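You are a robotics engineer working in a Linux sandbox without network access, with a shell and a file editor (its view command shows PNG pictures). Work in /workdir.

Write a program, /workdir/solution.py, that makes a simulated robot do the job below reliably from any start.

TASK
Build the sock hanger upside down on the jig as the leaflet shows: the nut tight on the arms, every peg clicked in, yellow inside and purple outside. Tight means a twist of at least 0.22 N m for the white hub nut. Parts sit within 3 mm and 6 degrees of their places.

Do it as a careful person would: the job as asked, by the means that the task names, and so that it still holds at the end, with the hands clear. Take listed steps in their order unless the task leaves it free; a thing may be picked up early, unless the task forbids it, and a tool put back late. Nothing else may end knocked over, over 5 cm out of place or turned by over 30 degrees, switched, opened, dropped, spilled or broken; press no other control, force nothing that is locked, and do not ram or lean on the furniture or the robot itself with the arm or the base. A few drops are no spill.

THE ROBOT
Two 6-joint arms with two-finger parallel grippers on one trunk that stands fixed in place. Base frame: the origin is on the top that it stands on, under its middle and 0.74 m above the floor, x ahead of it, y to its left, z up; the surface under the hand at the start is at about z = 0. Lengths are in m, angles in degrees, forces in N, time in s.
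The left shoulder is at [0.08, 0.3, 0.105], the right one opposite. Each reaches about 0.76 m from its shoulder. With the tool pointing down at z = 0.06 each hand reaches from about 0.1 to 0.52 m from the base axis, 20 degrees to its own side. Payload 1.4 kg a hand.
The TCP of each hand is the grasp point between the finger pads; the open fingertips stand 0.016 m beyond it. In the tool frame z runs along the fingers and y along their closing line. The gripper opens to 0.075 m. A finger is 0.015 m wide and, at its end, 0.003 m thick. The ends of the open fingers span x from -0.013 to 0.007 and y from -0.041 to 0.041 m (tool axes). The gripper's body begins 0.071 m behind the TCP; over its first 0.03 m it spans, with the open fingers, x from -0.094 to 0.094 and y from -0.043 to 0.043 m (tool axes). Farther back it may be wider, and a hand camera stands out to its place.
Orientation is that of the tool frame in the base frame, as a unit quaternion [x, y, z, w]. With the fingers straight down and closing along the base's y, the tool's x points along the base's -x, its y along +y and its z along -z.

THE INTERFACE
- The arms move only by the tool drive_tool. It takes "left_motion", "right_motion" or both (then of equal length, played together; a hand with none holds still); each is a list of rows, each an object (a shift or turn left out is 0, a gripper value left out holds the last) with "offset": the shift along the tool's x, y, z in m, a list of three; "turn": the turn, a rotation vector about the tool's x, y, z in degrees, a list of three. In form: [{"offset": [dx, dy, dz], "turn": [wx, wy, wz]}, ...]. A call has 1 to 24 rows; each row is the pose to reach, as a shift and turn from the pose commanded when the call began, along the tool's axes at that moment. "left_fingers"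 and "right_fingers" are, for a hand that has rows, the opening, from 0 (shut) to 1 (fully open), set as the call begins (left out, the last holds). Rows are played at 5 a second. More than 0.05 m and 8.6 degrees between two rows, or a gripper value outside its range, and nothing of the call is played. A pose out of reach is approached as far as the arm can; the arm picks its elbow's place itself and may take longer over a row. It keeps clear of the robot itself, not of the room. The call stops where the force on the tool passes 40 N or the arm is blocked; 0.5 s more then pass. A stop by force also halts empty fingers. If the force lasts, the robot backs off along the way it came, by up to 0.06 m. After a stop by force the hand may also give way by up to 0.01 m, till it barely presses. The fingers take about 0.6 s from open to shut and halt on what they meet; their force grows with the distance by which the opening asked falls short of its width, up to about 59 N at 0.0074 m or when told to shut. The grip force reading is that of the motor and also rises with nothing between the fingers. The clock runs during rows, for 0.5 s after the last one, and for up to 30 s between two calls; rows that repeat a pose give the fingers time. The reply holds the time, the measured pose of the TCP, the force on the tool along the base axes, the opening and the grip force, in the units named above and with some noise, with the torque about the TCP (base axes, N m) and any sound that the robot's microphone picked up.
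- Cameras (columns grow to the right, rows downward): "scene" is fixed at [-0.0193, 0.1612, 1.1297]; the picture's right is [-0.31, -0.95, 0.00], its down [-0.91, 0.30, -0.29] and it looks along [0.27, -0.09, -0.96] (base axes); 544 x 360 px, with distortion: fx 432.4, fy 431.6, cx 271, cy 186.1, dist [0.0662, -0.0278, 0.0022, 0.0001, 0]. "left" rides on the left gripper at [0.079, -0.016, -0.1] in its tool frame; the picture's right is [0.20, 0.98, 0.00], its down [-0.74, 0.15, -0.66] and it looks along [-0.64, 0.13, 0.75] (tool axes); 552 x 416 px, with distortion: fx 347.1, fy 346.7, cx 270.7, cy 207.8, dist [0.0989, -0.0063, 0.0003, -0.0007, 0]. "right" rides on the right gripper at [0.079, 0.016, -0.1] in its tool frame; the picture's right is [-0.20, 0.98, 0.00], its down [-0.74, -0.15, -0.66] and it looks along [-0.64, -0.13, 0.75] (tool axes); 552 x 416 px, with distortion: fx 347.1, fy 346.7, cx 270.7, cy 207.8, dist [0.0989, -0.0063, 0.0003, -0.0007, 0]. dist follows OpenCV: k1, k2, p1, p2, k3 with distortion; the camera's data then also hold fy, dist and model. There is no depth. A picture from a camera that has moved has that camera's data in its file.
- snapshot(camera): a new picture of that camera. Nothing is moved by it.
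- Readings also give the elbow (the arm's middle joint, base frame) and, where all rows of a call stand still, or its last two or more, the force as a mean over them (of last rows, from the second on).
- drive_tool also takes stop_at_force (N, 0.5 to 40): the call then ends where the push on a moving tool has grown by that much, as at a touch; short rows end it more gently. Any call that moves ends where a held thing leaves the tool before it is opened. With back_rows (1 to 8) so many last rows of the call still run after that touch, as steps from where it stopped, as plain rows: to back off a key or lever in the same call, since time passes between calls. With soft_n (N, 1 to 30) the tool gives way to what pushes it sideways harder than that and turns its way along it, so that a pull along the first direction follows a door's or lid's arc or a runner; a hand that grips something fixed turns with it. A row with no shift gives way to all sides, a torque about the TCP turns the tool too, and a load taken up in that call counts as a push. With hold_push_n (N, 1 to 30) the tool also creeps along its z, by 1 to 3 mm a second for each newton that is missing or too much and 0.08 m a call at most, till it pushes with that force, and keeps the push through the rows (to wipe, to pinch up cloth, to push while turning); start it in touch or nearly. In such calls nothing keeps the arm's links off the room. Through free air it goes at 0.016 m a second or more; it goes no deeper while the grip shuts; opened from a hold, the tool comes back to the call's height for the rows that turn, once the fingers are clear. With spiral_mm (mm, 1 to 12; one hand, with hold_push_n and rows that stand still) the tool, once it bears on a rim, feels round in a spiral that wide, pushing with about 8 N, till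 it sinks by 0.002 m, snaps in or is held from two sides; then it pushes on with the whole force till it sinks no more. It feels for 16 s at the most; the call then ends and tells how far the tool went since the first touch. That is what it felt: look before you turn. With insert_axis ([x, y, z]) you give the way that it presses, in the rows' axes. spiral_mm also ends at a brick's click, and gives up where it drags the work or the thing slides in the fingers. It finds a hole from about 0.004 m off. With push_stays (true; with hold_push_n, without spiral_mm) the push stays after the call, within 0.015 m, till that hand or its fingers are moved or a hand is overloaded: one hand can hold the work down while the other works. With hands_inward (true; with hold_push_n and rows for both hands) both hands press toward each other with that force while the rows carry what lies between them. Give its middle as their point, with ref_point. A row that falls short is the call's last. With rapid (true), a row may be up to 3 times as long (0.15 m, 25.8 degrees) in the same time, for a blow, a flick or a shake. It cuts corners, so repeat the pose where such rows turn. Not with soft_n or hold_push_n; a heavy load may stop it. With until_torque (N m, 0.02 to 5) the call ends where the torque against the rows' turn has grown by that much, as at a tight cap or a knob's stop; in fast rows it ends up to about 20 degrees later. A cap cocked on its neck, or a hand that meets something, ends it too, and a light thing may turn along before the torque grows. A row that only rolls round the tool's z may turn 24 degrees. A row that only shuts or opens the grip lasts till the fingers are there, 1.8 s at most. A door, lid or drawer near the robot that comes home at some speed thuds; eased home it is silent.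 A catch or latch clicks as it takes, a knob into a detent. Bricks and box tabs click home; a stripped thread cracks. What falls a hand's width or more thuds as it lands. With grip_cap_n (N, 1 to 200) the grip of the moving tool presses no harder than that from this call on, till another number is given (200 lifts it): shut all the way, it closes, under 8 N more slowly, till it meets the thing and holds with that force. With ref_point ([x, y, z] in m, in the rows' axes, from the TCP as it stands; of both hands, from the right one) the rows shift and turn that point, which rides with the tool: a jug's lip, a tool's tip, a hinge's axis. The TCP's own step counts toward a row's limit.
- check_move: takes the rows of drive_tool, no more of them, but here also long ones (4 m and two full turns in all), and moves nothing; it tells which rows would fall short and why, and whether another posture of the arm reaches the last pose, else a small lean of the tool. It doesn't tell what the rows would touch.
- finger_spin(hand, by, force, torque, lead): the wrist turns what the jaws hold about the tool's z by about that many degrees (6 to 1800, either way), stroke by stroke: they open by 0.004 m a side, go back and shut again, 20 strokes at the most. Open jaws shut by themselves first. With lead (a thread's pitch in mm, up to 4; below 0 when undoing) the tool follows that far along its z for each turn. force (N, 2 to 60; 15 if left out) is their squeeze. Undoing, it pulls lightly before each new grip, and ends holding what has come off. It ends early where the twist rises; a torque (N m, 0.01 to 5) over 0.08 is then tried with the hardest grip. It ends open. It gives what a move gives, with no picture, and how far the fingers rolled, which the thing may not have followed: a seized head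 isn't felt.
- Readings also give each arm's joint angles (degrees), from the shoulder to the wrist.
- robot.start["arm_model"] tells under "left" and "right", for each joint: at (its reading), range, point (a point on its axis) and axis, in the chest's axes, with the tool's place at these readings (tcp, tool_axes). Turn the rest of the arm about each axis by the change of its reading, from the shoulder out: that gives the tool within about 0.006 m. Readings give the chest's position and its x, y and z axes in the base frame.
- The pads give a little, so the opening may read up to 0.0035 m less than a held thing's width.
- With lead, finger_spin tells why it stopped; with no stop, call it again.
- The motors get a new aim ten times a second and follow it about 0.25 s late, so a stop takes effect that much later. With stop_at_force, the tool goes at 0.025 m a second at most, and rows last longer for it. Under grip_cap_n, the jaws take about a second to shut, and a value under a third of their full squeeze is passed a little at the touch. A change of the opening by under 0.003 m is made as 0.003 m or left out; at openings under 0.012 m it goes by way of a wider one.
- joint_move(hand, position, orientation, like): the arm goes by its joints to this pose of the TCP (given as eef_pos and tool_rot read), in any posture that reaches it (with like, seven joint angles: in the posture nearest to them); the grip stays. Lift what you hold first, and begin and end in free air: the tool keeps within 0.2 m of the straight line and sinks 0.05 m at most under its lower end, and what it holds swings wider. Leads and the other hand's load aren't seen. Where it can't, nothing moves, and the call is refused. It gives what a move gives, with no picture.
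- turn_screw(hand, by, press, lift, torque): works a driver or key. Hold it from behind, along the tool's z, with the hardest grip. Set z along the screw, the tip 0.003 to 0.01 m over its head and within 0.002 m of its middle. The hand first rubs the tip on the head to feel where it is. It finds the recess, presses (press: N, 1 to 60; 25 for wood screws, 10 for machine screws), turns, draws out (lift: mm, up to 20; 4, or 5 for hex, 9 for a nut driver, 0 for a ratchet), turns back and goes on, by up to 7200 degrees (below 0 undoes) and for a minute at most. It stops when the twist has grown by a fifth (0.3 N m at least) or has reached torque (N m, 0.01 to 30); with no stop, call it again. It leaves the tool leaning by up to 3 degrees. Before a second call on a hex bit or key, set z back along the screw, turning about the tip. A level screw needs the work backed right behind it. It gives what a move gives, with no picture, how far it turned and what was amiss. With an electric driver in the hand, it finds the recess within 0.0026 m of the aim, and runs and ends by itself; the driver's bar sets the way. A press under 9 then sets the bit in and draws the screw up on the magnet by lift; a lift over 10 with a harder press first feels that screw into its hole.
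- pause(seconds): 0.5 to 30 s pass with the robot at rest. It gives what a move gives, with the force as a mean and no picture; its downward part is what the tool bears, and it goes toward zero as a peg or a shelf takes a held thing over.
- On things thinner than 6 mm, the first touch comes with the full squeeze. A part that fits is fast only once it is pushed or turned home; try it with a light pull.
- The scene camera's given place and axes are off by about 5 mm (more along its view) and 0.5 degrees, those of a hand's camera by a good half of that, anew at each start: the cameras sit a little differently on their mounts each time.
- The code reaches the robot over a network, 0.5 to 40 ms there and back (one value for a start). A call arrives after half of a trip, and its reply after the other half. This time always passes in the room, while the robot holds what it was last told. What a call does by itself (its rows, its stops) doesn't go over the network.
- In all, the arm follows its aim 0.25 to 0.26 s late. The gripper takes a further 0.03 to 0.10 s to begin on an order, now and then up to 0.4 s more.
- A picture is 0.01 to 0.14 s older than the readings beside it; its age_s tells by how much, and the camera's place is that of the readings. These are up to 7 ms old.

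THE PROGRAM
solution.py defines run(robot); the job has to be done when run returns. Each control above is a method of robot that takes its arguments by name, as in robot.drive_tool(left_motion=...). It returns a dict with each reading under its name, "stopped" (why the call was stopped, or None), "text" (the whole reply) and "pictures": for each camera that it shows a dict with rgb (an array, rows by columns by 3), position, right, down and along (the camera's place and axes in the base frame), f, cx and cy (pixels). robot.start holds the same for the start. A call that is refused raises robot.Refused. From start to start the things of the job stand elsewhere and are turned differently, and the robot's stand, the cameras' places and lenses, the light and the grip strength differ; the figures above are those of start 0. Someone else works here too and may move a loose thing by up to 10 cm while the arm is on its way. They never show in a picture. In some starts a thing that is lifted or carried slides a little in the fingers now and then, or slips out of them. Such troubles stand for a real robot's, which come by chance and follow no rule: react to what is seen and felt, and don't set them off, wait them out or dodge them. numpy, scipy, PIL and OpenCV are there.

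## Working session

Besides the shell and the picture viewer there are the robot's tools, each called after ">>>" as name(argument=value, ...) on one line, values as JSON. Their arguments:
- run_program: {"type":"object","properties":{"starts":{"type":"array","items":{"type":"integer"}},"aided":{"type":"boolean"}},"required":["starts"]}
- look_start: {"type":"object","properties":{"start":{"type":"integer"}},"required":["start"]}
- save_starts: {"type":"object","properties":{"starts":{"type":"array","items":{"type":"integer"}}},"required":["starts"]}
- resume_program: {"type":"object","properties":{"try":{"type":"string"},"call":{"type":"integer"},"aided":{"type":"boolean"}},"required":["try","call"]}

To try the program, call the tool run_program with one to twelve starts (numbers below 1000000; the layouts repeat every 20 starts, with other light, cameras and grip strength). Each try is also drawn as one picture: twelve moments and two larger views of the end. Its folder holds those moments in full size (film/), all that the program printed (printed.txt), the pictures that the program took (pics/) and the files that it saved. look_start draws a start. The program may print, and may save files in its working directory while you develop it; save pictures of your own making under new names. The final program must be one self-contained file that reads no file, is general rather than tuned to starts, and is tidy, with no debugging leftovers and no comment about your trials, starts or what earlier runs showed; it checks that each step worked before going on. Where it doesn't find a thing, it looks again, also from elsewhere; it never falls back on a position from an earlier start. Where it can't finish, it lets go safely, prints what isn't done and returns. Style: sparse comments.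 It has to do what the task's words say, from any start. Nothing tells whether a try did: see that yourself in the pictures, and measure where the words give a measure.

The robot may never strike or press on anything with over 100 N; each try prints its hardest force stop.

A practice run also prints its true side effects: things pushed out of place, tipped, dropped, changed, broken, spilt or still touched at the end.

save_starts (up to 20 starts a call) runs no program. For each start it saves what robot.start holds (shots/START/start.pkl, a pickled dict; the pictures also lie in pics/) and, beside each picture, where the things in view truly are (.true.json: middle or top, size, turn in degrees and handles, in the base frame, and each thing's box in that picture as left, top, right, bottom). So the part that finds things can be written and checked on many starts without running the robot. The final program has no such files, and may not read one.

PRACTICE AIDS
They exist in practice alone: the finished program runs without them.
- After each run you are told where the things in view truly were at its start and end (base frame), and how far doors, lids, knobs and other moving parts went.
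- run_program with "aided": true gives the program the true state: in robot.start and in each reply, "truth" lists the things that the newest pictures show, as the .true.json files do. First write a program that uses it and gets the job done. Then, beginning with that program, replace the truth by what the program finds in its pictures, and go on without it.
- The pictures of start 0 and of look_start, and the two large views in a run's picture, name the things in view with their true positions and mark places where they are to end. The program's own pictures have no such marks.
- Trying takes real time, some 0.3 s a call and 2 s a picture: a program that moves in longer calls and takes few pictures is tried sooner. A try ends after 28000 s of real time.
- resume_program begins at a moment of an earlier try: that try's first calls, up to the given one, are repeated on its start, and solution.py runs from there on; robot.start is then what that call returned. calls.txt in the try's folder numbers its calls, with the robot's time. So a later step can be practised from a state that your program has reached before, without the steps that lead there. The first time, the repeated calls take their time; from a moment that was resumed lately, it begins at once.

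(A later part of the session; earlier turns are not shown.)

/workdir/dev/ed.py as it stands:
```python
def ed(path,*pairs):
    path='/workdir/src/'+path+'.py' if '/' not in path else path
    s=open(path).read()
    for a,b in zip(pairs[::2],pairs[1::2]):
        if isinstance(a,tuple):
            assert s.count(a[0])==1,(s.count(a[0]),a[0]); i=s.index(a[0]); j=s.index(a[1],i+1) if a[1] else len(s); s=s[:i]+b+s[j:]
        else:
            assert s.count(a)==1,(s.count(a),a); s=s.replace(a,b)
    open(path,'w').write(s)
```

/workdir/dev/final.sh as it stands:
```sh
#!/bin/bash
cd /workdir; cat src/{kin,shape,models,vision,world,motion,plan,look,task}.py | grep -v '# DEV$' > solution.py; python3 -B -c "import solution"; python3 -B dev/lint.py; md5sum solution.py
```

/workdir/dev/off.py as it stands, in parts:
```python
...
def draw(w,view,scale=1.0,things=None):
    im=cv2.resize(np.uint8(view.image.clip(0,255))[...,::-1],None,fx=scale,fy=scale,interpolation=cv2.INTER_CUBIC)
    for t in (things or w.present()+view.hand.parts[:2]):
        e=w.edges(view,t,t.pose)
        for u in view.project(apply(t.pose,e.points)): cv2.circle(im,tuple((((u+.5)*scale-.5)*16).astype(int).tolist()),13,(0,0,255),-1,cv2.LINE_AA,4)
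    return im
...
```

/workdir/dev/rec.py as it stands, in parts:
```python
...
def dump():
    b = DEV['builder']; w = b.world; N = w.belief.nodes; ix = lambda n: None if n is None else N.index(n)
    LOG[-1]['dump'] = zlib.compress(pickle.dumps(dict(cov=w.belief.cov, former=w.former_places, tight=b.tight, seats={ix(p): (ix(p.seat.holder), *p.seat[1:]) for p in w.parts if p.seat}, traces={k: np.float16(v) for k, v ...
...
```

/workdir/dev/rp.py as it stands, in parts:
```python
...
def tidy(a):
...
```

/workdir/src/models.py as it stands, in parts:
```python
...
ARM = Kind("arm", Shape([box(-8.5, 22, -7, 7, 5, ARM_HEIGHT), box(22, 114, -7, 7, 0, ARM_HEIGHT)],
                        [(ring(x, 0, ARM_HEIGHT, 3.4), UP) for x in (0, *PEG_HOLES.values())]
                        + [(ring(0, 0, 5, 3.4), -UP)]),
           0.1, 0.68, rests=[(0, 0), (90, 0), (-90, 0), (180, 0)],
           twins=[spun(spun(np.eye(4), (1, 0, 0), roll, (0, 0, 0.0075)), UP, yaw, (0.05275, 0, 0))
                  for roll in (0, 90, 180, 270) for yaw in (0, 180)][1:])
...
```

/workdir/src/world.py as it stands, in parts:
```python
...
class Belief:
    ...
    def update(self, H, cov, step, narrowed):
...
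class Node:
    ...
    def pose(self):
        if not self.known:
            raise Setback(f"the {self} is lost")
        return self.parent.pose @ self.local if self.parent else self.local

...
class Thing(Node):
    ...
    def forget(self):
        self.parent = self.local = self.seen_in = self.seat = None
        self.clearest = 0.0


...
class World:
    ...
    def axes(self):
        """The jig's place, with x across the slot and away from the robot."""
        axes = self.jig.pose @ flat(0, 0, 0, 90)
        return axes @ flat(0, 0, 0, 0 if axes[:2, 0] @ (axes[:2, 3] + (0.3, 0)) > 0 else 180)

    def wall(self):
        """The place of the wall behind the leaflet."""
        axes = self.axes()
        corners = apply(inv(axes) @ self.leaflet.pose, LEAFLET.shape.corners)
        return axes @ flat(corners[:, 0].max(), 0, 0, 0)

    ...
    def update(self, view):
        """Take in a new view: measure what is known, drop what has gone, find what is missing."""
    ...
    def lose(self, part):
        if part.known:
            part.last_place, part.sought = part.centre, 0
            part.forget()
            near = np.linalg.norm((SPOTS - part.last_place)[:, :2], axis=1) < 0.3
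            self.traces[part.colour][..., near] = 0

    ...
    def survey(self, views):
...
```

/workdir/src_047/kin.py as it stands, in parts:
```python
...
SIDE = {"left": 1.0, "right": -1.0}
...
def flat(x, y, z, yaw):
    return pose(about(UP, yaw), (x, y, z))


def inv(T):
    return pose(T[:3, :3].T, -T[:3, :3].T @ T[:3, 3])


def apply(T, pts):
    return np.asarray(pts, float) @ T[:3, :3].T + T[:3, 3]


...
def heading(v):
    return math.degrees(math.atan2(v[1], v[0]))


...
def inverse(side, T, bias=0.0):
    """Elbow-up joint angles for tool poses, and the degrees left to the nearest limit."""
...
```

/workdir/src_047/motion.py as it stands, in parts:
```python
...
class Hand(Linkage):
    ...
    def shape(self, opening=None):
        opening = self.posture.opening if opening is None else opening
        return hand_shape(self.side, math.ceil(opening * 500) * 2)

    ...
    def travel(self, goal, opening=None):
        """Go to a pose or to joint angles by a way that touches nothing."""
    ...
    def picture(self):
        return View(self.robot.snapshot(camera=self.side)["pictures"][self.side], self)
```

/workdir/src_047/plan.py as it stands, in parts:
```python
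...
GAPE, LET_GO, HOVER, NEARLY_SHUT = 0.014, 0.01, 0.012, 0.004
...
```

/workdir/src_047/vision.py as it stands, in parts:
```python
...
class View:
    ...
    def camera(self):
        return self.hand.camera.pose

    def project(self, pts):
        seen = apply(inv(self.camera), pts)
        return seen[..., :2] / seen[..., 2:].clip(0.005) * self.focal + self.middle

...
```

```bash
cd /workdir/dev && cat > e21.py <<'EOF'
from ed import ed
ed('look', '''                hand.travel(inverse(hand.side, T @ flat(0, 0, 0, roll * SIDE[hand.side]))[0],
                            NEARLY_SHUT)
                views.append(hand.picture())
''', '''                with contextlib.suppress(Setback):
                    hand.travel(inverse(hand.side, T @ flat(0, 0, 0, roll * SIDE[hand.side]))[0],
                                NEARLY_SHUT)
                    views.append(hand.picture())
''')
EOF
python3 e21.py; cat tl.py; ls ../runs/*047_start160; head -5 ../runs/*047_start160/calls.txt; grep -ci "stop" ../runs/*047_start160/calls.txt
```

```text
import sys,json,glob,os,numpy as np
d=sorted(glob.glob(f'/workdir/runs/*_start{sys.argv[1]}'))[-1] if ':' not in sys.argv[1] else '/workdir/runs/%s_start%s'%tuple(sys.argv[1].split(':'))
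a,b=int(sys.argv[2]),int(sys.argv[3])
L=[l.split() for l in open(d+'/calls.txt')]
t0=0;out=''
P=sorted((f for f in glob.glob(d+'/pics/*.json') if '/000_' not in f),key=lambda f:int(os.path.basename(f).split('_')[0]))
PIC=dict(zip([int(l[0]) for l in L if l[3]=='snapshot'],P))
def tcp(f,side):
    j=json.load(open(f)); C=np.eye(4); C[:3,:3]=np.array([j['right'],j['down'],j['along']]).T; C[:3,3]=j['position']
    s=1 if side=='left' else -1
    M=np.eye(4); M[:3,:3]=np.array([[.2*s,.98,0],[-.74,.15*s,-.66],[-.64,.13*s,.75]]).T; M[:3,3]=(.079,-.016*s,-.1)
    return C@np.linalg.inv(M)
for l in L:
    n,t,name=int(l[0]),float(l[1]),l[3]
    if a<=n<=b:
        if name=='snapshot':
            f=[PIC[n]]
            if f:
                side=f[0].split('_')[-1][:-5]; T=tcp(f[0],side)
                out+=f' [{n} {side[0]} %d,%d,%d]\n'%tuple(T[:3,3]*1000)
            else: out+=' S?'
        else: out+=(' %.1f'%(t-t0) if name=='drive_tool' else ' J' if t-t0<1.1 else ' J%.1f'%(t-t0))+' '.join(l[4:])
    t0=t
print(out.replace('\n',''))
calls.txt
film
film.png
pics
printed.txt
solution.py
1 2.0 s drive_tool
2 2.7 s joint_move
3 4.6 s drive_tool
4 5.3 s joint_move
5 7.7 s drive_tool
0
```

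```bash
cd /workdir && bash dev/final.sh && cp solution.py final_c.py && rm -rf src_049 && cp -r src src_049 && wc -l solution.py
```

```text
undefined []
unused ['run']
unused attrs set()
_add_solid {'edges'}
2740 lines
0927d5aed4a01b8edb857e04b2d62f37  solution.py
2739 solution.py
```

>>> run_program(starts=[169,173,174,175,176,178])

```text
start 169: the program ran to its end; ended at 1209 s after 637 calls; force stops 0; side effects: none; picture: runs/049_start169/film.png
truly, at the start (base frame, m): hanger hub middle [0.183, -0.238, 0.041], turned 47.0 degrees; hanger arm middle [0.533, 0.587, 0.008], turned 167.0 degrees; hanger arm middle [0.643, 0.494, 0.008], turned -110.0 degrees; hanger arm middle [0.622, 0.308, 0.008], turned 139.0 degrees; hanger arm middle [0.335, 0.501, 0.008], turned 108.0 degrees; hanger arm middle [0.725, 0.23, 0.008], turned -141.0 degrees; hanger arm middle [0.782, 0.352, 0.008], turned 55.0 degrees; white hub nut middle [0.086, -0.146, 0.011], turned -43.0 degrees; yellow hanger peg middle [0.203, 0.094, 0.037], turned -135.0 degrees; yellow hanger peg middle [0.202, 0.025, 0.037], turned -135.0 degrees; yellow hanger peg middle [0.132, 0.023, 0.037], turned -135.0 degrees; yellow hanger peg middle [0.131, -0.046, 0.037], turned -135.0 degrees; yellow hanger peg middle [0.235, -0.009, 0.037], turned -135.0 degrees; purple hanger peg middle [0.168, 0.059, 0.037], turned -135.0 degrees; purple hanger peg middle [0.237, 0.06, 0.037], turned -135.0 degrees; purple hanger peg middle [0.166, -0.011, 0.037], turned -135.0 degrees
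truly, at the end (base frame, m): hanger hub middle [0.452, 0.184, 0.062], turned -136.0 degrees; hanger arm middle [0.396, 0.13, 0.078], turned -135.0 degrees; hanger arm middle [0.507, 0.238, 0.078], turned 44.0 degrees; hanger arm middle [0.377, 0.204, 0.078], turned 165.0 degrees; hanger arm middle [0.433, 0.258, 0.078], turned 104.0 degrees; hanger arm middle [0.471, 0.11, 0.078], turned -75.0 degrees; hanger arm middle [0.393, -0.351, 0.007], turned 6.0 degrees; white hub nut middle [0.086, -0.146, 0.011], turned -43.0 degrees; yellow hanger peg middle [0.203, 0.094, 0.037], turned -135.0 degrees; yellow hanger peg middle [0.202, 0.025, 0.037], turned -135.0 degrees; yellow hanger peg middle [0.132, 0.023, 0.037], turned -135.0 degrees; yellow hanger peg middle [0.131, -0.046, 0.037], turned -135.0 degrees; yellow hanger peg middle [0.235, -0.009, 0.037], turned -135.0 degrees; purple hanger peg middle [0.168, 0.059, 0.037], turned -135.0 degrees; purple hanger peg middle [0.237, 0.06, 0.037], turned -135.0 degrees; purple hanger peg middle [0.166, -0.011, 0.037], turned -135.0 degrees
Stopped: the arm can't be reached.
Not done: 1 x nut not mounted, 1 x arm not mounted, 6 x yellow peg not mounted, 6 x purple peg not mounted, 1 x nut not tight.

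start 173: the program ran to its end; ended at 2170 s after 1398 calls; force stops 0; side effects: none; picture: runs/049_start173/film.png
truly, at the start (base frame, m): hanger hub middle [0.454, -0.235, 0.029], turned -27.0 degrees; hanger arm middle [0.202, 0.29, 0.008], turned -133.0 degrees; hanger arm middle [0.288, 0.421, 0.008], turned -85.0 degrees; hanger arm middle [0.348, 0.449, 0.008], turned -86.0 degrees; hanger arm middle [0.43, 0.293, 0.008], turned 8.0 degrees; hanger arm middle [0.476, 0.516, 0.008], turned 101.0 degrees; hanger arm middle [0.556, 0.384, 0.008], turned 60.0 degrees; white hub nut middle [0.679, -0.189, 0.011], turned 166.0 degrees; yellow hanger peg middle [0.277, -0.14, 0.037], turned -90.0 degrees; yellow hanger peg middle [0.325, -0.19, 0.037], turned -90.0 degrees; yellow hanger peg middle [0.277, -0.24, 0.037], turned -90.0 degrees; yellow hanger peg middle [0.325, -0.29, 0.037], turned -90.0 degrees; yellow hanger peg middle [0.373, -0.19, 0.037], turned -90.0 degrees; yellow hanger peg middle [0.373, -0.24, 0.037], turned -90.0 degrees; purple hanger peg middle [0.277, -0.19, 0.037], turned -90.0 degrees; purple hanger peg middle [0.277, -0.29, 0.037], turned -90.0 degrees
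truly, at the end (base frame, m): hanger hub middle [0.39, 0.1, 0.062], turned 90.0 degrees; hanger arm middle [0.323, 0.062, 0.078], turned -150.0 degrees; hanger arm middle [0.324, 0.139, 0.078], turned 150.0 degrees; hanger arm middle [0.39, 0.024, 0.078], turned -90.0 degrees; hanger arm middle [0.456, 0.138, 0.078], turned 30.0 degrees; hanger arm middle [0.456, 0.062, 0.078], turned -29.0 degrees; white hub nut middle [0.39, 0.1, 0.096], turned -178.0 degrees; yellow hanger peg middle [0.459, 0.14, 0.106], turned 29.0 degrees; yellow hanger peg middle [0.39, 0.021, 0.106], turned -89.0 degrees; yellow hanger peg middle [0.322, 0.14, 0.106], turned -29.0 degrees; yellow hanger peg middle [0.32, 0.061, 0.106], turned -150.0 degrees; yellow hanger peg middle [0.459, 0.06, 0.106], turned -29.0 degrees; purple hanger peg middle [0.499, 0.038, 0.107], turned -31.0 degrees; purple hanger peg middle [0.39, -0.025, 0.106], turned -93.0 degrees; purple hanger peg middle [0.499, 0.163, 0.107], turned 31.0 degrees; purple hanger peg middle [0.28, 0.038, 0.107], turned -150.0 degrees
The sock hanger is built, true to 1.5 mm.

start 174: the program ran to its end; ended at 1904 s after 1221 calls; force stops 0; side effects: none; picture: runs/049_start174/film.png
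truly, at the start (base frame, m): hanger hub middle [0.571, -0.184, 0.029], turned -80.0 degrees; hanger arm middle [0.13, 0.046, 0.008], turned 84.0 degrees; hanger arm middle [0.312, 0.427, 0.008], turned -22.0 degrees; hanger arm middle [0.244, 0.271, 0.008], turned -135.0 degrees; hanger arm middle [0.339, 0.296, 0.008], turned 102.0 degrees; hanger arm middle [0.546, 0.375, 0.008], turned 136.0 degrees; hanger arm middle [0.445, 0.333, 0.008], turned 86.0 degrees; white hub nut middle [0.166, -0.366, 0.011], turned -131.0 degrees; yellow hanger peg middle [0.277, -0.19, 0.037], turned -90.0 degrees; yellow hanger peg middle [0.325, -0.24, 0.037], turned -90.0 degrees; yellow hanger peg middle [0.277, -0.29, 0.037], turned -90.0 degrees; yellow hanger peg middle [0.325, -0.34, 0.037], turned -90.0 degrees; yellow hanger peg middle [0.373, -0.24, 0.037], turned -90.0 degrees; yellow hanger peg middle [0.373, -0.29, 0.037], turned -90.0 degrees; purple hanger peg middle [0.277, -0.24, 0.037], turned -90.0 degrees; purple hanger peg middle [0.277, -0.34, 0.037], turned -90.0 degrees
truly, at the end (base frame, m): hanger hub middle [0.389, 0.05, 0.062], turned -90.0 degrees; hanger arm middle [0.456, 0.088, 0.078], turned 30.0 degrees; hanger arm middle [0.388, -0.027, 0.078], turned -91.0 degrees; hanger arm middle [0.39, 0.127, 0.078], turned 90.0 degrees; hanger arm middle [0.323, 0.012, 0.078], turned -150.0 degrees; hanger arm middle [0.323, 0.088, 0.078], turned 150.0 degrees; hanger arm middle [0.456, 0.011, 0.078], turned -30.0 degrees; white hub nut middle [0.389, 0.05, 0.096], turned -160.0 degrees; yellow hanger peg middle [0.459, 0.09, 0.106], turned 30.0 degrees; yellow hanger peg middle [0.32, 0.01, 0.107], turned -150.0 degrees; yellow hanger peg middle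 [0.388, -0.03, 0.106], turned -91.0 degrees; yellow hanger peg middle [0.39, 0.13, 0.106], turned -89.0 degrees; yellow hanger peg middle [0.321, 0.09, 0.106], turned -29.0 degrees; yellow hanger peg middle [0.459, 0.01, 0.106], turned -30.0 degrees; purple hanger peg middle [0.281, 0.112, 0.106], turned -29.0 degrees; purple hanger peg middle [0.39, 0.176, 0.106], turned -90.0 degrees
The sock hanger is built, true to 1.6 mm.

start 175: the program ran to its end; ended at 1827 s after 1177 calls; force stops 1, the hardest at 40 N; side effects: none; picture: runs/049_start175/film.png
truly, at the start (base frame, m): hanger hub middle [0.366, -0.322, 0.041], turned 18.0 degrees; hanger arm middle [0.278, 0.354, 0.008], turned 49.0 degrees; hanger arm middle [0.437, 0.354, 0.008], turned -75.0 degrees; hanger arm middle [0.133, 0.337, 0.008], turned -87.0 degrees; hanger arm middle [0.16, 0.188, 0.008], turned 54.0 degrees; hanger arm middle [0.535, 0.464, 0.008], turned 177.0 degrees; hanger arm middle [0.26, 0.518, 0.008], turned 158.0 degrees; white hub nut middle [0.233, -0.385, 0.011], turned 143.0 degrees; yellow hanger peg middle [0.227, -0.14, 0.037], turned -90.0 degrees; yellow hanger peg middle [0.275, -0.19, 0.037], turned -90.0 degrees; yellow hanger peg middle [0.227, -0.24, 0.037], turned -90.0 degrees; yellow hanger peg middle [0.275, -0.29, 0.037], turned -90.0 degrees; yellow hanger peg middle [0.323, -0.19, 0.037], turned -90.0 degrees; yellow hanger peg middle [0.323, -0.24, 0.037], turned -90.0 degrees; purple hanger peg middle [0.227, -0.19, 0.037], turned -90.0 degrees; purple hanger peg middle [0.227, -0.29, 0.037], turned -90.0 degrees
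truly, at the end (base frame, m): hanger hub middle [0.34, 0.101, 0.062], turned -90.0 degrees; hanger arm middle [0.34, 0.024, 0.078], turned -89.0 degrees; hanger arm middle [0.406, 0.062, 0.078], turned -30.0 degrees; hanger arm middle [0.274, 0.063, 0.078], turned -150.0 degrees; hanger arm middle [0.407, 0.138, 0.078], turned 30.0 degrees; hanger arm middle [0.274, 0.139, 0.078], turned 150.0 degrees; hanger arm middle [0.34, 0.177, 0.078], turned 90.0 degrees; white hub nut middle [0.34, 0.101, 0.096], turned 175.0 degrees; yellow hanger peg middle [0.34, 0.18, 0.106], turned -90.0 degrees; yellow hanger peg middle [0.271, 0.062, 0.106], turned -149.0 degrees; yellow hanger peg middle [0.41, 0.14, 0.106], turned 29.0 degrees; yellow hanger peg middle [0.34, 0.021, 0.106], turned -88.0 degrees; yellow hanger peg middle [0.271, 0.141, 0.106], turned -30.0 degrees; yellow hanger peg middle [0.409, 0.061, 0.106], turned -29.0 degrees; purple hanger peg middle [0.45, 0.163, 0.106], turned 30.0 degrees; purple hanger peg middle [0.231, 0.039, 0.106], turned -151.0 degrees
The sock hanger is built, true to 1.1 mm.

start 176: the program ran to its end; ended at 2197 s after 1446 calls; force stops 0; side effects: none; picture: runs/049_start176/film.png
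truly, at the start (base frame, m): hanger hub middle [0.534, -0.187, 0.029], turned -163.0 degrees; hanger arm middle [0.327, 0.382, 0.008], turned 2.0 degrees; hanger arm middle [0.187, 0.233, 0.008], turned -32.0 degrees; hanger arm middle [0.179, 0.544, 0.008], turned -101.0 degrees; hanger arm middle [0.462, 0.318, 0.008], turned 177.0 degrees; hanger arm middle [0.435, 0.521, 0.008], turned 143.0 degrees; hanger arm middle [0.517, 0.507, 0.008], turned 87.0 degrees; white hub nut middle [0.154, -0.265, 0.011], turned 27.0 degrees; yellow hanger peg middle [0.277, -0.09, 0.037], turned -90.0 degrees; yellow hanger peg middle [0.325, -0.14, 0.037], turned -90.0 degrees; yellow hanger peg middle [0.277, -0.19, 0.037], turned -90.0 degrees; yellow hanger peg middle [0.325, -0.24, 0.037], turned -90.0 degrees; yellow hanger peg middle [0.373, -0.14, 0.037], turned -90.0 degrees; yellow hanger peg middle [0.373, -0.19, 0.037], turned -90.0 degrees; purple hanger peg middle [0.277, -0.14, 0.037], turned -90.0 degrees; purple hanger peg middle [0.277, -0.24, 0.037], turned -90.0 degrees
truly, at the end (base frame, m): hanger hub middle [0.39, 0.15, 0.062], turned -90.0 degrees; hanger arm middle [0.389, 0.073, 0.078], turned -90.0 degrees; hanger arm middle [0.457, 0.188, 0.078], turned 30.0 degrees; hanger arm middle [0.323, 0.111, 0.078], turned -149.0 degrees; hanger arm middle [0.324, 0.189, 0.078], turned 150.0 degrees; hanger arm middle [0.39, 0.226, 0.078], turned 90.0 degrees; hanger arm middle [0.457, 0.111, 0.078], turned -30.0 degrees; white hub nut middle [0.39, 0.15, 0.096], turned 77.0 degrees; yellow hanger peg middle [0.39, 0.23, 0.106], turned -91.0 degrees; yellow hanger peg middle [0.322, 0.19, 0.106], turned -31.0 degrees; yellow hanger peg middle [0.46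, 0.19, 0.106], turned 29.0 degrees; yellow hanger peg middle [0.389, 0.07, 0.106], turned -90.0 degrees; yellow hanger peg middle [0.459, 0.11, 0.106], turned -30.0 degrees; yellow hanger peg middle [0.32, 0.11, 0.106], turned -148.0 degrees; purple hanger peg middle [0.499, 0.213, 0.106], turned 30.0 degrees; purple hanger peg middle [0.28, 0.087, 0.106], turned -150.0 degrees
The sock hanger is built, true to 1.1 mm.

start 178: the program ran to its end; ended at 2120 s after 1346 calls; force stops 0; side effects: none; picture: runs/049_start178/film.png
truly, at the start (base frame, m): hanger hub middle [0.611, -0.382, 0.041], turned 123.0 degrees; hanger arm middle [0.18, 0.364, 0.008], turned 84.0 degrees; hanger arm middle [0.147, 0.043, 0.008], turned -158.0 degrees; hanger arm middle [0.342, 0.369, 0.008], turned -36.0 degrees; hanger arm middle [0.168, 0.164, 0.008], turned -112.0 degrees; hanger arm middle [0.431, 0.205, 0.008], turned 28.0 degrees; hanger arm middle [0.452, 0.405, 0.008], turned 107.0 degrees; white hub nut middle [0.315, -0.502, 0.011], turned 25.0 degrees; yellow hanger peg middle [0.227, -0.24, 0.037], turned -90.0 degrees; yellow hanger peg middle [0.275, -0.29, 0.037], turned -90.0 degrees; yellow hanger peg middle [0.227, -0.34, 0.037], turned -90.0 degrees; yellow hanger peg middle [0.275, -0.39, 0.037], turned -90.0 degrees; yellow hanger peg middle [0.323, -0.29, 0.037], turned -90.0 degrees; yellow hanger peg middle [0.323, -0.34, 0.037], turned -90.0 degrees; purple hanger peg middle [0.227, -0.29, 0.037], turned -90.0 degrees; purple hanger peg middle [0.275, -0.24, 0.037], turned -90.0 degrees
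truly, at the end (base frame, m): hanger hub middle [0.34, 0.0, 0.062], turned 90.0 degrees; hanger arm middle [0.406, 0.038, 0.078], turned 30.0 degrees; hanger arm middle [0.34, 0.077, 0.078], turned 90.0 degrees; hanger arm middle [0.406, -0.038, 0.078], turned -30.0 degrees; hanger arm middle [0.273, -0.038, 0.078], turned -150.0 degrees; hanger arm middle [0.339, -0.076, 0.078], turned -91.0 degrees; hanger arm middle [0.272, 0.038, 0.078], turned 151.0 degrees; white hub nut middle [0.34, 0.0, 0.096], turned 102.0 degrees; yellow hanger peg middle [0.271, -0.039, 0.106], turned -150.0 degrees; yellow hanger peg middle [0.409, -0.04, 0.106], turned -30.0 degrees; yellow hanger peg middle [0.27, 0.04, 0.106], turned -29.0 degrees; yellow hanger peg middle [0.409, 0.04, 0.106], turned 30.0 degrees; yellow hanger peg middle [0.34, 0.08, 0.106], turned -90.0 degrees; yellow hanger peg middle [0.339, -0.079, 0.106], turned -91.0 degrees; purple hanger peg middle [0.449, -0.063, 0.107], turned 150.0 degrees; purple hanger peg middle [0.34, 0.126, 0.106], turned 92.0 degrees
The sock hanger is built, true to 1.7 mm.
```

```bash
cd /workdir; cd dev; python3 tl.py 049:169 100 637
```

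```text
 6.0 0.7 J [103 r 178,11,153] 6.1 J [106 r 207,-4,153] 5.3 J [109 r 206,-35,137] 3.0 J [112 r 223,-5,152] 7.1 J 5.5 1.5 J [118 l 204,-167,177] 5.8 1.5 J 0.9 5.0 J [125 r 200,-206,92] 2.8 [127 r 197,-207,80] 1.6 2.8 1.1 1.5 1.4 [133 r 196,-210,73] 6.4 J [136 r 462,69,158] 3.3 [138 r 463,69,148] 4.3 0.9 1.2 1.7 [143 r 458,53,169] 9.6 0.9 J 3.4 J [149 l 442,159,185] 2.0 1.9 J [153 l 437,154,142] 4.7 [155 l 437,143,137] 3.7 2.8 0.9 1.5 1.4 [161 l 439,130,135] 9.5 J [164 l 483,436,90] 1.8 [166 l 481,437,71] 2.9 1.0 0.9 1.8 [171 l 480,417,86] 1.5 2.3 J [175 l 476,424,126] 3.9 J [178 l 434,497,106] 1.1 1.6 J [182 l 463,486,87] 2.9 2.7 [185 l 468,480,73] 1.7 2.7 1.2 1.5 1.3 [191 l 472,475,68] 5.9 1.3 J [195 l 450,187,167] 3.4 [197 l 450,187,160] 4.9 2.8 1.9 1.8 1.7 2.0 0.9 2.5 [206 l 450,186,100] 2.9 1.7 [209 l 441,198,126] 2.9 3.3 J [213 l 691,259,80] 3.1 J [216 l 613,340,65] 5.9 J [219 l 484,322,161] 4.6 J [222 l 660,224,123] 6.9 1.8 J [226 l 663,245,124] 4.7 J [229 l 611,479,86] 1.1 3.6 J [233 l 610,428,47] 2.8 [235 l 613,439,35] 1.7 2.7 1.1 1.6 1.3 [241 l 620,442,30] 6.5 2.4 J [245 l 175,-159,35] 1.3 [247 l 174,-159,28] 2.9 0.9 1.2 1.7 [252 l 166,-144,46] 6.0 2.7 J 0.7 3.0 J [259 r 204,-255,139] 1.0 5.8 2.3 J [264 r 192,-203,47] 2.9 [266 r 192,-203,35] 1.7 2.8 0.9 1.5 1.4 [272 r 191,-204,29] 6.0 1.5 J [276 r 281,-179,30] 1.2 [278 r 281,-179,24] 2.8 1.2 1.1 1.8 [283 r 281,-179,48] 3.6 J 1.0 5.4 0.7 J [290 l 286,-108,126] 1.0 3.4 J [294 l 265,-158,52] 2.8 [296 l 267,-161,38] 1.7 2.7 1.2 1.5 1.3 [302 l 273,-166,37] 6.1 0.8 J [306 l 493,227,121] 1.7 [308 l 494,227,102] 2.9 2.7 1.8 2.5 [313 l 495,226,89] 1.3 1.9 [316 l 488,219,113] 1.1 4.5 J [320 l 359,470,88] 1.0 5.5 0.7 J [325 l 334,500,48] 2.9 [327 l 334,501,36] 1.7 2.7 1.1 1.6 1.3 [333 l 334,500,29] 3.3 J [336 l 431,257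,109] 1.3 [338 l 432,256,102] 2.9 2.7 1.8 2.5 [343 l 432,257,86] 1.2 2.2 [346 l 432,258,116] 1.1 3.0 J [350 l 484,547,125] 1.0 4.6 J [354 l 527,590,48] 2.9 [356 l 533,588,34] 1.7 2.7 1.1 1.6 1.3 [362 l 541,586,32] 5.8 J [365 l 402,136,109] 1.2 [367 l 403,139,102] 2.8 1.8 2.5 [371 l 401,137,88] 1.1 1.9 [374 l 389,128,111] 2.1 3.9 J [378 l 691,338,108] 6.9 2.9 J [382 l 692,355,109] 1.9 J [385 l 602,300,93] 1.0 2.6 J [389 l 606,324,47] 2.9 [391 l 610,318,32] 1.7 2.7 1.2 1.5 1.4 [397 l 615,314,28] 6.1 J [400 l 369,207,108] 1.2 [402 l 368,205,100] 2.8 2.8 2.7 1.8 2.5 [408 l 369,207,86] 1.2 2.0 [411 l 355,210,113] 11.3 5.6 J [415 l 721,239,43] 2.9 5.3 5.4 0.9 1.2 [421 l 586,375,44] 1.7 1.7 J [425 l 527,389,122] 5.6 J [428 l 559,387,85] 1.0 2.8 J [432 l 575,334,52] 2.8 [434 l 578,334,41] 1.8 2.7 1.2 1.7 1.4 [440 l 580,338,31] 6.1 2.3 J [444 l 248,-125,34] 1.3 [446 l 250,-123,25] 2.8 1.2 1.1 1.8 [451 l 249,-118,48] 6.0 1.6 J 0.9 3.4 J [458 r 252,-195,141] 1.1 5.0 J [462 r 239,-144,48] 2.9 [464 r 239,-143,36] 1.7 2.8 1.1 1.5 1.4 [470 r 239,-144,28] 5.9 J [473 r 250,-162,33] 1.2 [475 r 250,-163,26] 2.8 1.1 1.2 1.7 [480 r 250,-163,50] 3.9 J 1.0 5.4 J [486 l 259,-93,125] 1.0 3.5 J [490 l 235,-142,51] 2.9 [492 l 237,-146,37] 1.6 2.8 1.1 1.5 1.4 [498 l 241,-150,32] 4.3 J [501 l 469,128,121] 1.7 [503 l 467,125,100] 2.8 1.8 2.5 [507 l 468,125,88] 1.2 2.0 [510 l 465,137,113] 19.0 5.8 1.4 J [515 l 776,367,47] 2.8 5.4 5.4 0.9 1.1 [521 l 605,461,35] 1.2 J 0.9 4.7 J [527 l 566,517,70] 17.2 5.5 0.8 J [532 l 708,334,49] 2.8 5.4 5.4 0.9 1.2 [538 l 535,431,41] 1.2 5.5 1.1 J [543 l 492,487,68] 19.1 5.2 J [547 l 714,380,53] 2.9 2.7 2.9 2.8 5.4 5.3 0.9 1.2 [556 l 525,429,42] 26.8 J [559 l 568,383,44] 3.0 5.3 1.4 1.3 [564 l 486,406,43] 1.8 3.0 J [568 l 462,490,67] 1.0 3.5 J [572 l 483,392,52] 2.8 [574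 l 485,392,39] 1.6 2.7 1.2 1.5 1.3 [580 l 484,396,27] 7.4 3.9 J [584 l 273,-302,33] 1.2 [586 l 274,-303,29] 2.8 0.9 1.2 0.9 2.9 1.0 1.7 [594 l 265,-259,38] 6.2 3.5 J 0.9 2.9 J [601 r 289,-294,97] 6.1 J [604 r 316,-276,82] 1.0 3.4 J [608 r 274,-317,51] 2.1 1.1 3.8 J [613 r 325,-278,94] 13.2 1.1 J [617 r 357,-314,128] 11.2 J [620 r 374,-292,65] 12.0 J [623 r 338,-338,134] 12.1 J [626 r 339,-336,77] 9.5 J [629 r 349,-340,82] 12.8 J [632 r 372,-297,69] 9.4 J [635 r 349,-313,72] 4.1 J
```

View /workdir/runs/049_start169/film.png

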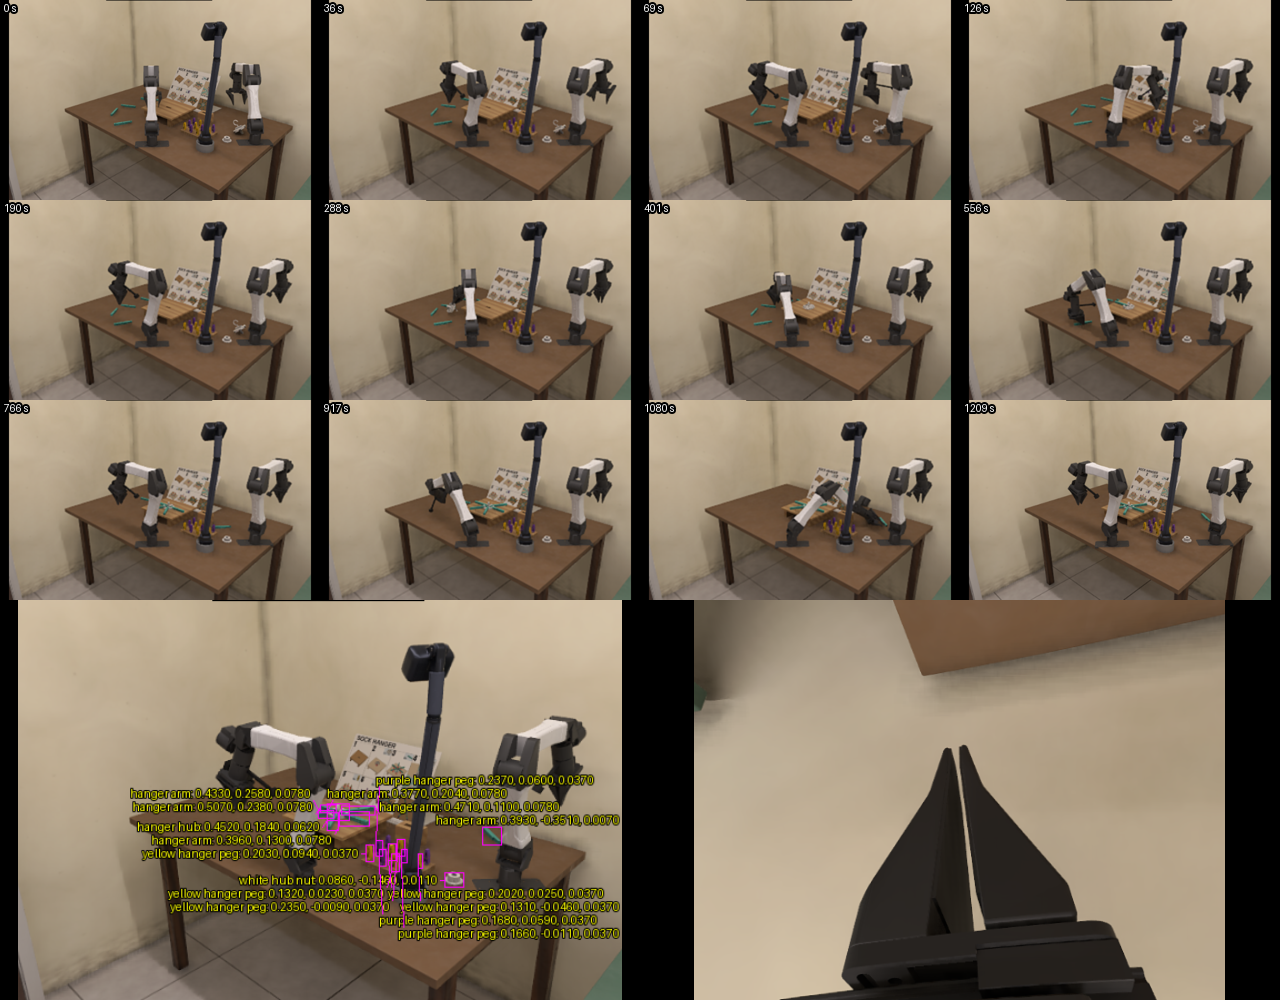

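```bash
cd /workdir/dev && cat rp.py pv.py && python3 pv.py 049:169 515 521 527 532 538 543 547 556 559 564 568 594 601 604 608 613 617 620 623 626
```

```text
# replay the pictures of a tidy run through World
from off import *
np.set_printoptions(precision=3,suppress=True,linewidth=200)
def tidy(a):
    d=rundir(a); C=[l.split() for l in open(d+'/calls.txt')]
    P=sorted((f for f in glob.glob(d+'/pics/*.png') if '/000_' not in f),key=lambda f:int(os.path.basename(f).split('_')[0]))
    PIC=dict(zip([int(l[0]) for l in C if l[3]=='snapshot'],P)); PIC[-1]=d+'/pics/000_left.png'; PIC[0]=d+'/pics/000_right.png'
    w=World(Belief()); r=pickle.load(open('/workdir/shots/0/start.pkl','rb')); H=[Hand(FakeRobot(r),w,s) for s in SIDE]; H[0].other,H[1].other=H[1],H[0]
    def view(n,opening):
        j=json.load(open(PIC[n][:-4]+'.json')); j['rgb']=cv2.imread(PIC[n])[...,::-1]; h=H['right' in PIC[n]]
        T=pose(Rotation.from_matrix(np.array([j['right'],j['down'],j['along']]).T).as_matrix(),j['position'])@inv(CAMERA_MOUNT[h.side])
        q=inverse(h.side,T)[0]; h.take(Posture(q,h.slack_at(q),opening)); return View(j,h)
    return w,H,PIC,view
if __name__=='__main__':
    w,H,PIC,view=tidy('034:120'); ns=sorted(PIC)
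    views=[view(n,.075 if n<=0 else .004) for n in ns[:24]]
    w.survey(sorted(views,key=lambda v:v.hand.side)); print([str(t) for t in w.things if not t.known])
    for n in ns[24:]:
        if n>120: break
        w.update(view(n,.004 if n<116 else .03))
    print([str(t) for t in w.things if not t.known]); B=table_frame(0)@flat(.17,.07,0,-90); print(B[:3,3],w.block.known and (w.block.pose[:3,3],heading(w.block.pose[:3,0])))
    h=H[1]; view(126,.015); q0=h.posture.joints; loc=inv(shifted(h.pose,-.012*UP))@w.hub.pose; view(129,.015); q1=h.posture.joints
    for q in np.linspace(q0,q1,16):
        T=h.links(q)[0]; p=apply(T@loc,HUB.shape.probes); print(T[:3,3],'%.3f'%p[:,2].min(),'block %.0f'%(1000*BLOCK.shape.distance(apply(inv(B),p)).min()),'pegs %.0f'%(1000*min(PEG.shape.distance(apply(inv(g.pose),p)).min() for g in w.pegs if g.known)))
import sys,glob,os,numpy as np,cv2
d='/workdir/runs/%s_start%s'%tuple(sys.argv[1].split(':'))
L=[l.split() for l in open(d+'/calls.txt')]
P=sorted((f for f in glob.glob(d+'/pics/*.png') if '/000_' not in f),key=lambda f:int(os.path.basename(f).split('_')[0]))
PIC=dict(zip([int(l[0]) for l in L if l[3]=='snapshot'],P))
ns=[]
for a in sys.argv[2:]:
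    if '-' in a: lo,hi=map(int,a.split('-')); ns+=[n for n in PIC if lo<=n<=hi]
    else: ns.append(int(a))
ims=[]
for n in ns:
    im=cv2.imread(PIC[n]); cv2.putText(im,str(n),(5,25),0,.8,(0,0,255),2); ims.append(im)
c=3 if len(ims)>4 or len(ims)==3 else 2
while len(ims)%c: ims.append(ims[0]*0)
cv2.imwrite('/workdir/v/a.png',np.vstack([np.hstack(ims[k:k+c]) for k in range(0,len(ims),c)]))
```

View /workdir/v/a.png

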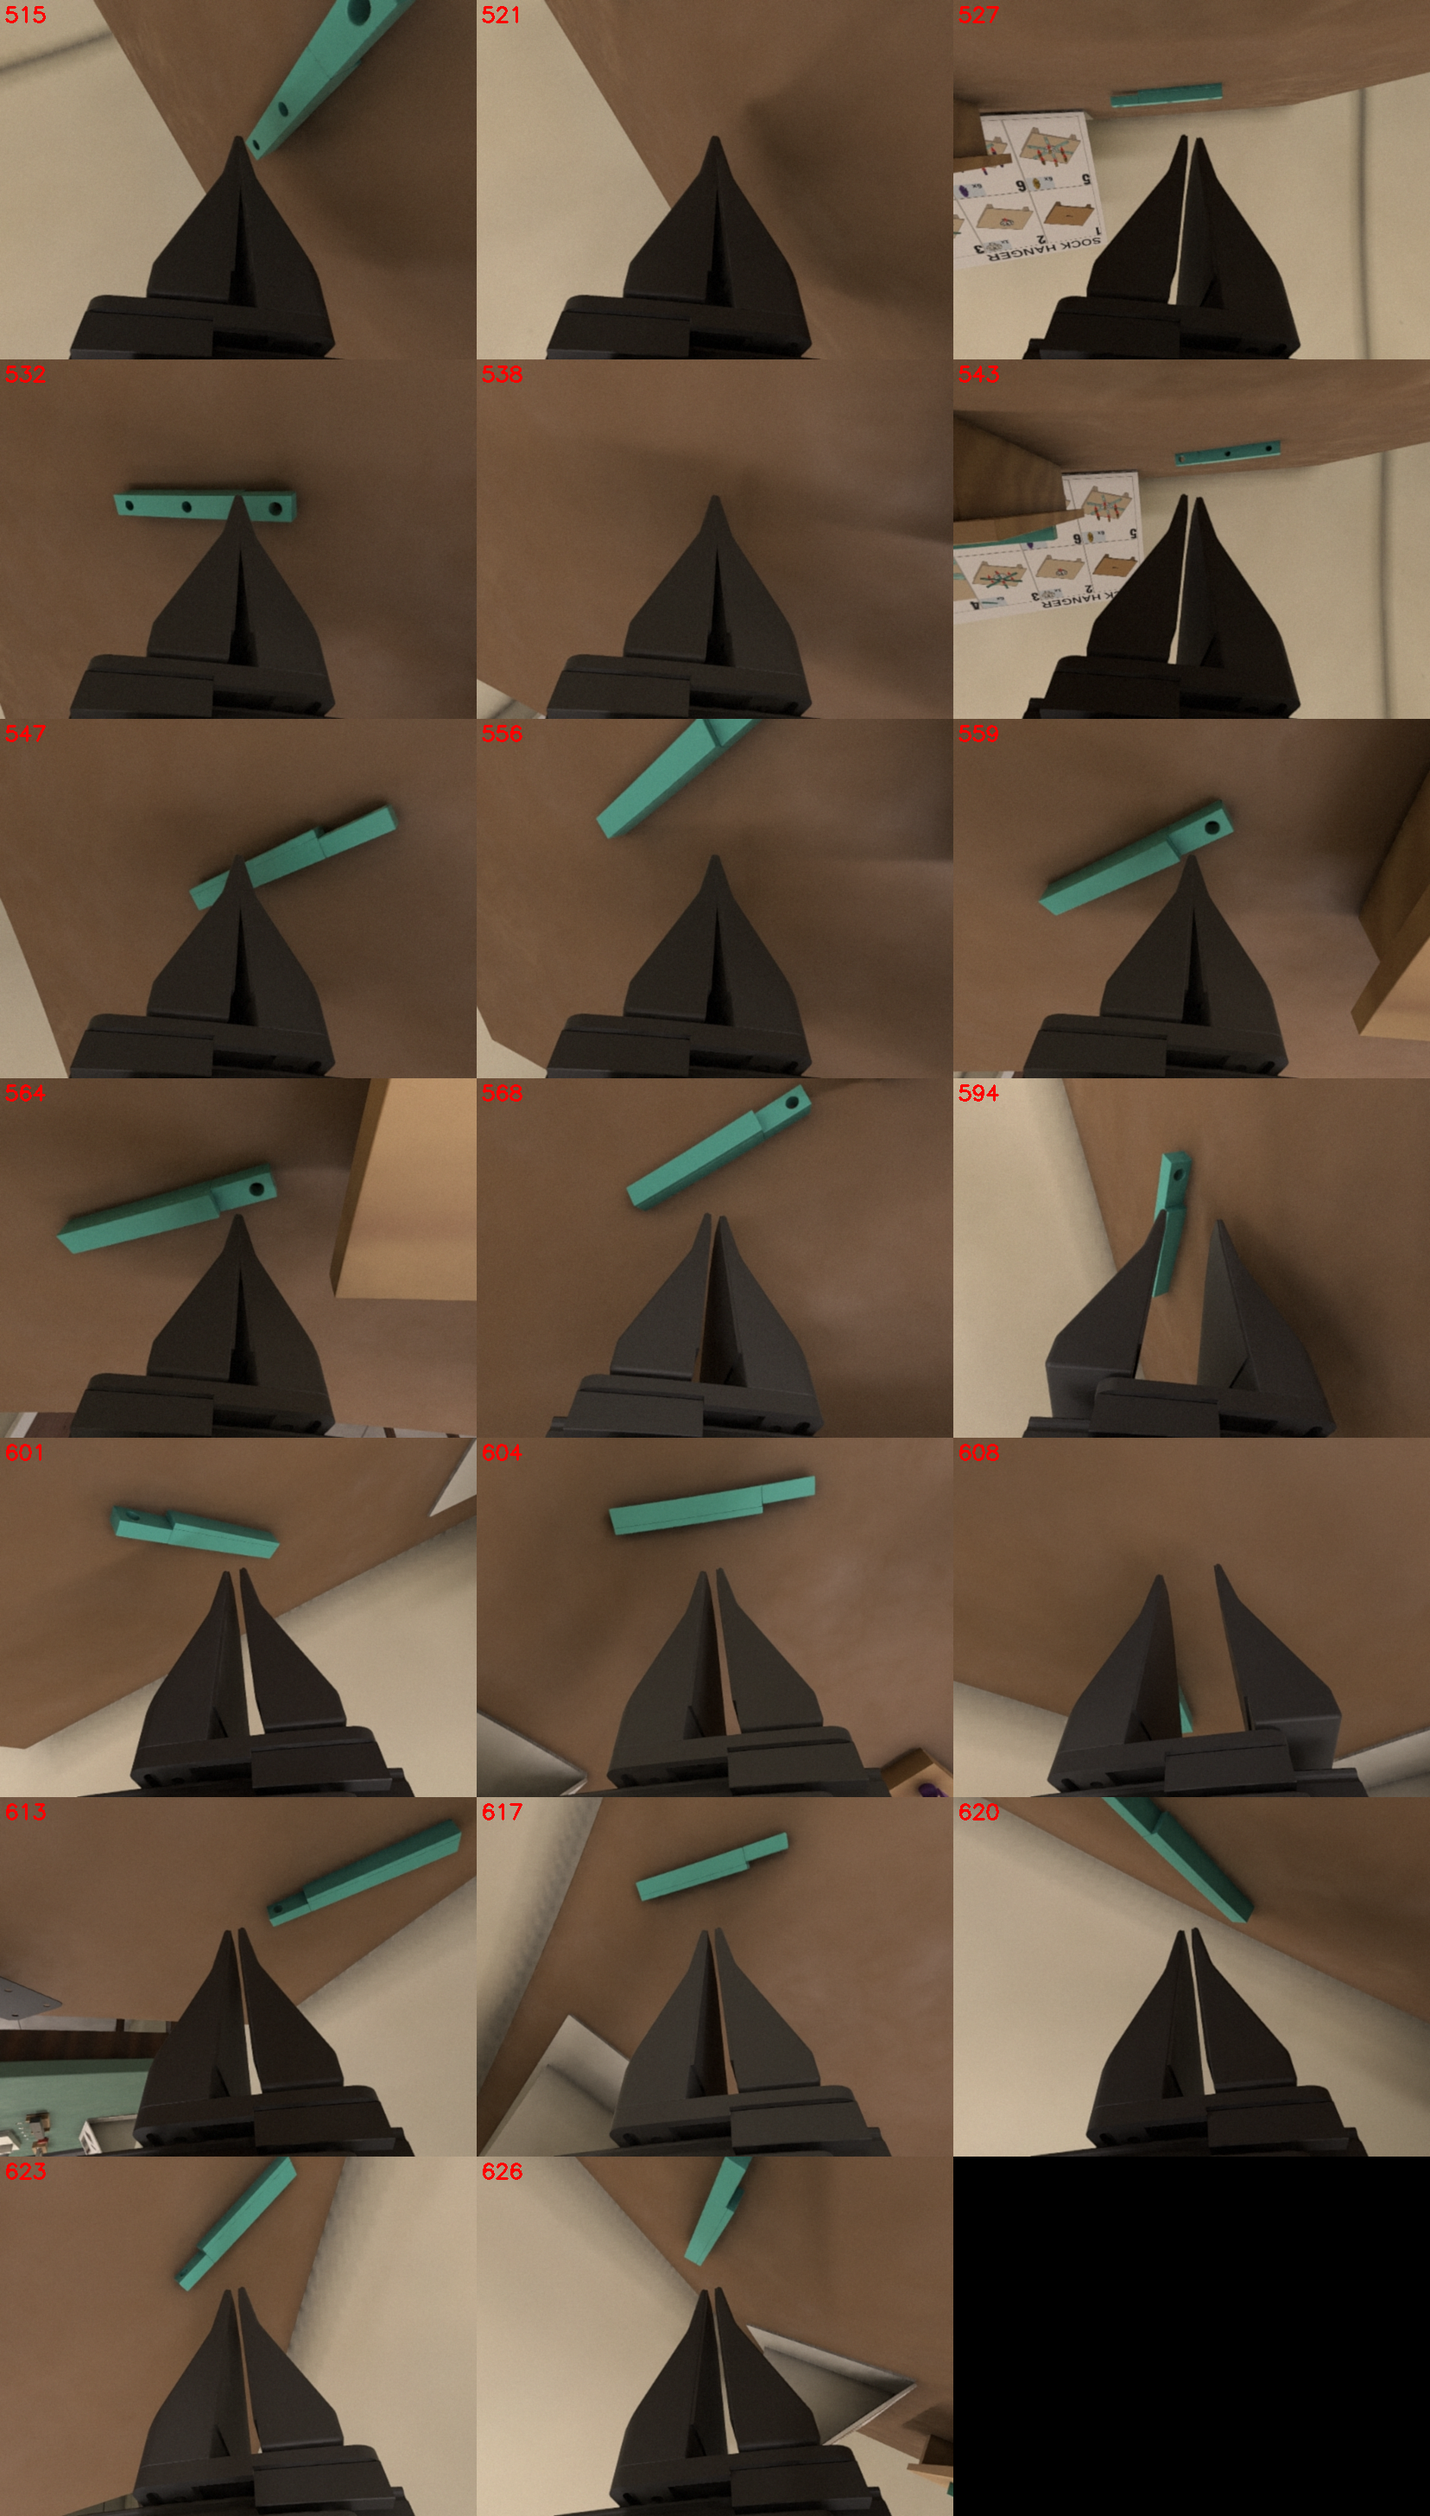

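```bash
cd /workdir/dev; cat > r15.py <<'EOF'
from rp import *
import time
w,H,PIC,view=tidy('049:169'); ns=sorted(PIC)
views=[view(n,.075 if n<=0 else .004) for n in ns[:24]]
w.survey(sorted(views,key=lambda v:v.hand.side))
def rep(n): 
    W=inv(w.axes())@w.wall(); Lf=inv(w.axes())@w.leaflet.pose
    print(n,'wall',W[0,3].round(3),'leaflet',Lf[:2,3],round(heading(Lf[:3,0]),1),'axes',round(heading(w.axes()[:3,0]),1))
rep(0)
for n in ns[24:]:
    if n>120: break
    w.update(view(n,.004))
rep(n)
for a in w.arms: a.forget()
for n in (601,604,613,617,620,623,626):
    w.lose(w.arms[0]); w.update(view(n,.004)); rep(n); a=w.arms[0]
    if a.known: print('   ',a.centre,round(heading(a.pose[:3,0])),a.pose[2,:3],'to wall',apply(inv(w.wall())@a.pose,ARM.shape.corners)[:,0].max().round(3))
pickle.dump(({k:t.pose for k,t in enumerate(w.things) if t.known},[(h.errors,h.parent.local,h.camera.local) for h in H]),open('/tmp/w169.pkl','wb'))
EOF
python3 r15.py
```

```text
0 wall 0.353 leaflet [0.196 0.015] -2.0 axes -45.5
125 wall 0.353 leaflet [0.196 0.015] -2.0 axes -45.5
601 wall 0.353 leaflet [0.196 0.015] -2.0 axes -45.5
604 wall 0.353 leaflet [0.196 0.015] -2.0 axes -45.5
613 wall 0.353 leaflet [0.196 0.015] -2.0 axes -45.5
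617 wall 0.353 leaflet [0.196 0.015] -2.0 axes -45.5
620 wall 0.353 leaflet [0.196 0.015] -2.0 axes -45.5
623 wall 0.353 leaflet [0.196 0.015] -2.0 axes -45.5
626 wall 0.354 leaflet [0.196 0.014] -2.0 axes -45.5
```

```bash
cd /workdir/dev && sed -i 's/w.arms\[0\]/w.arms[5]/g' r15.py && cat >> r15.py <<'EOF'
ims=[]
for n in (613,617,620,623):
    v=view(n,.004); im=draw(w,v,1.0)
    for x,c in ((0,(0,255,255)),(0.05,(255,0,0))):
        p=apply(w.wall(),[(x,y,0) for y in np.arange(-.9,0,.005)]); p=p[apply(inv(v.camera),p)[:,2]>.02]
        for u in v.project(p): cv2.circle(im,tuple(np.clip(u,-999,999).astype(int).tolist()),1,c,-1)
    ims.append(im)
mos(ims,'/workdir/v/a.png',2)
EOF
python3 r15.py
```

```text
0 wall 0.353 leaflet [0.196 0.015] -2.0 axes -45.5
125 wall 0.353 leaflet [0.196 0.015] -2.0 axes -45.5
601 wall 0.353 leaflet [0.196 0.015] -2.0 axes -45.5
    [ 0.324 -0.314  0.007] 4 [0. 1. 0.] to wall -0.047
604 wall 0.353 leaflet [0.196 0.015] -2.0 axes -45.5
    [ 0.321 -0.313  0.007] 4 [0. 1. 0.] to wall -0.049
613 wall 0.353 leaflet [0.196 0.015] -2.0 axes -45.5
    [ 0.392 -0.353  0.007] 6 [0. 1. 0.] to wall 0.027
617 wall 0.353 leaflet [0.196 0.015] -2.0 axes -45.5
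    [ 0.392 -0.353  0.007] 6 [0. 1. 0.] to wall 0.027
620 wall 0.353 leaflet [0.196 0.015] -2.0 axes -45.5
    [ 0.39  -0.352  0.007] 6 [0. 1. 0.] to wall 0.025
623 wall 0.353 leaflet [0.196 0.015] -2.0 axes -45.5
    [ 0.391 -0.353  0.007] 6 [0. 1. 0.] to wall 0.027
626 wall 0.354 leaflet [0.196 0.014] -2.1 axes -45.5
```

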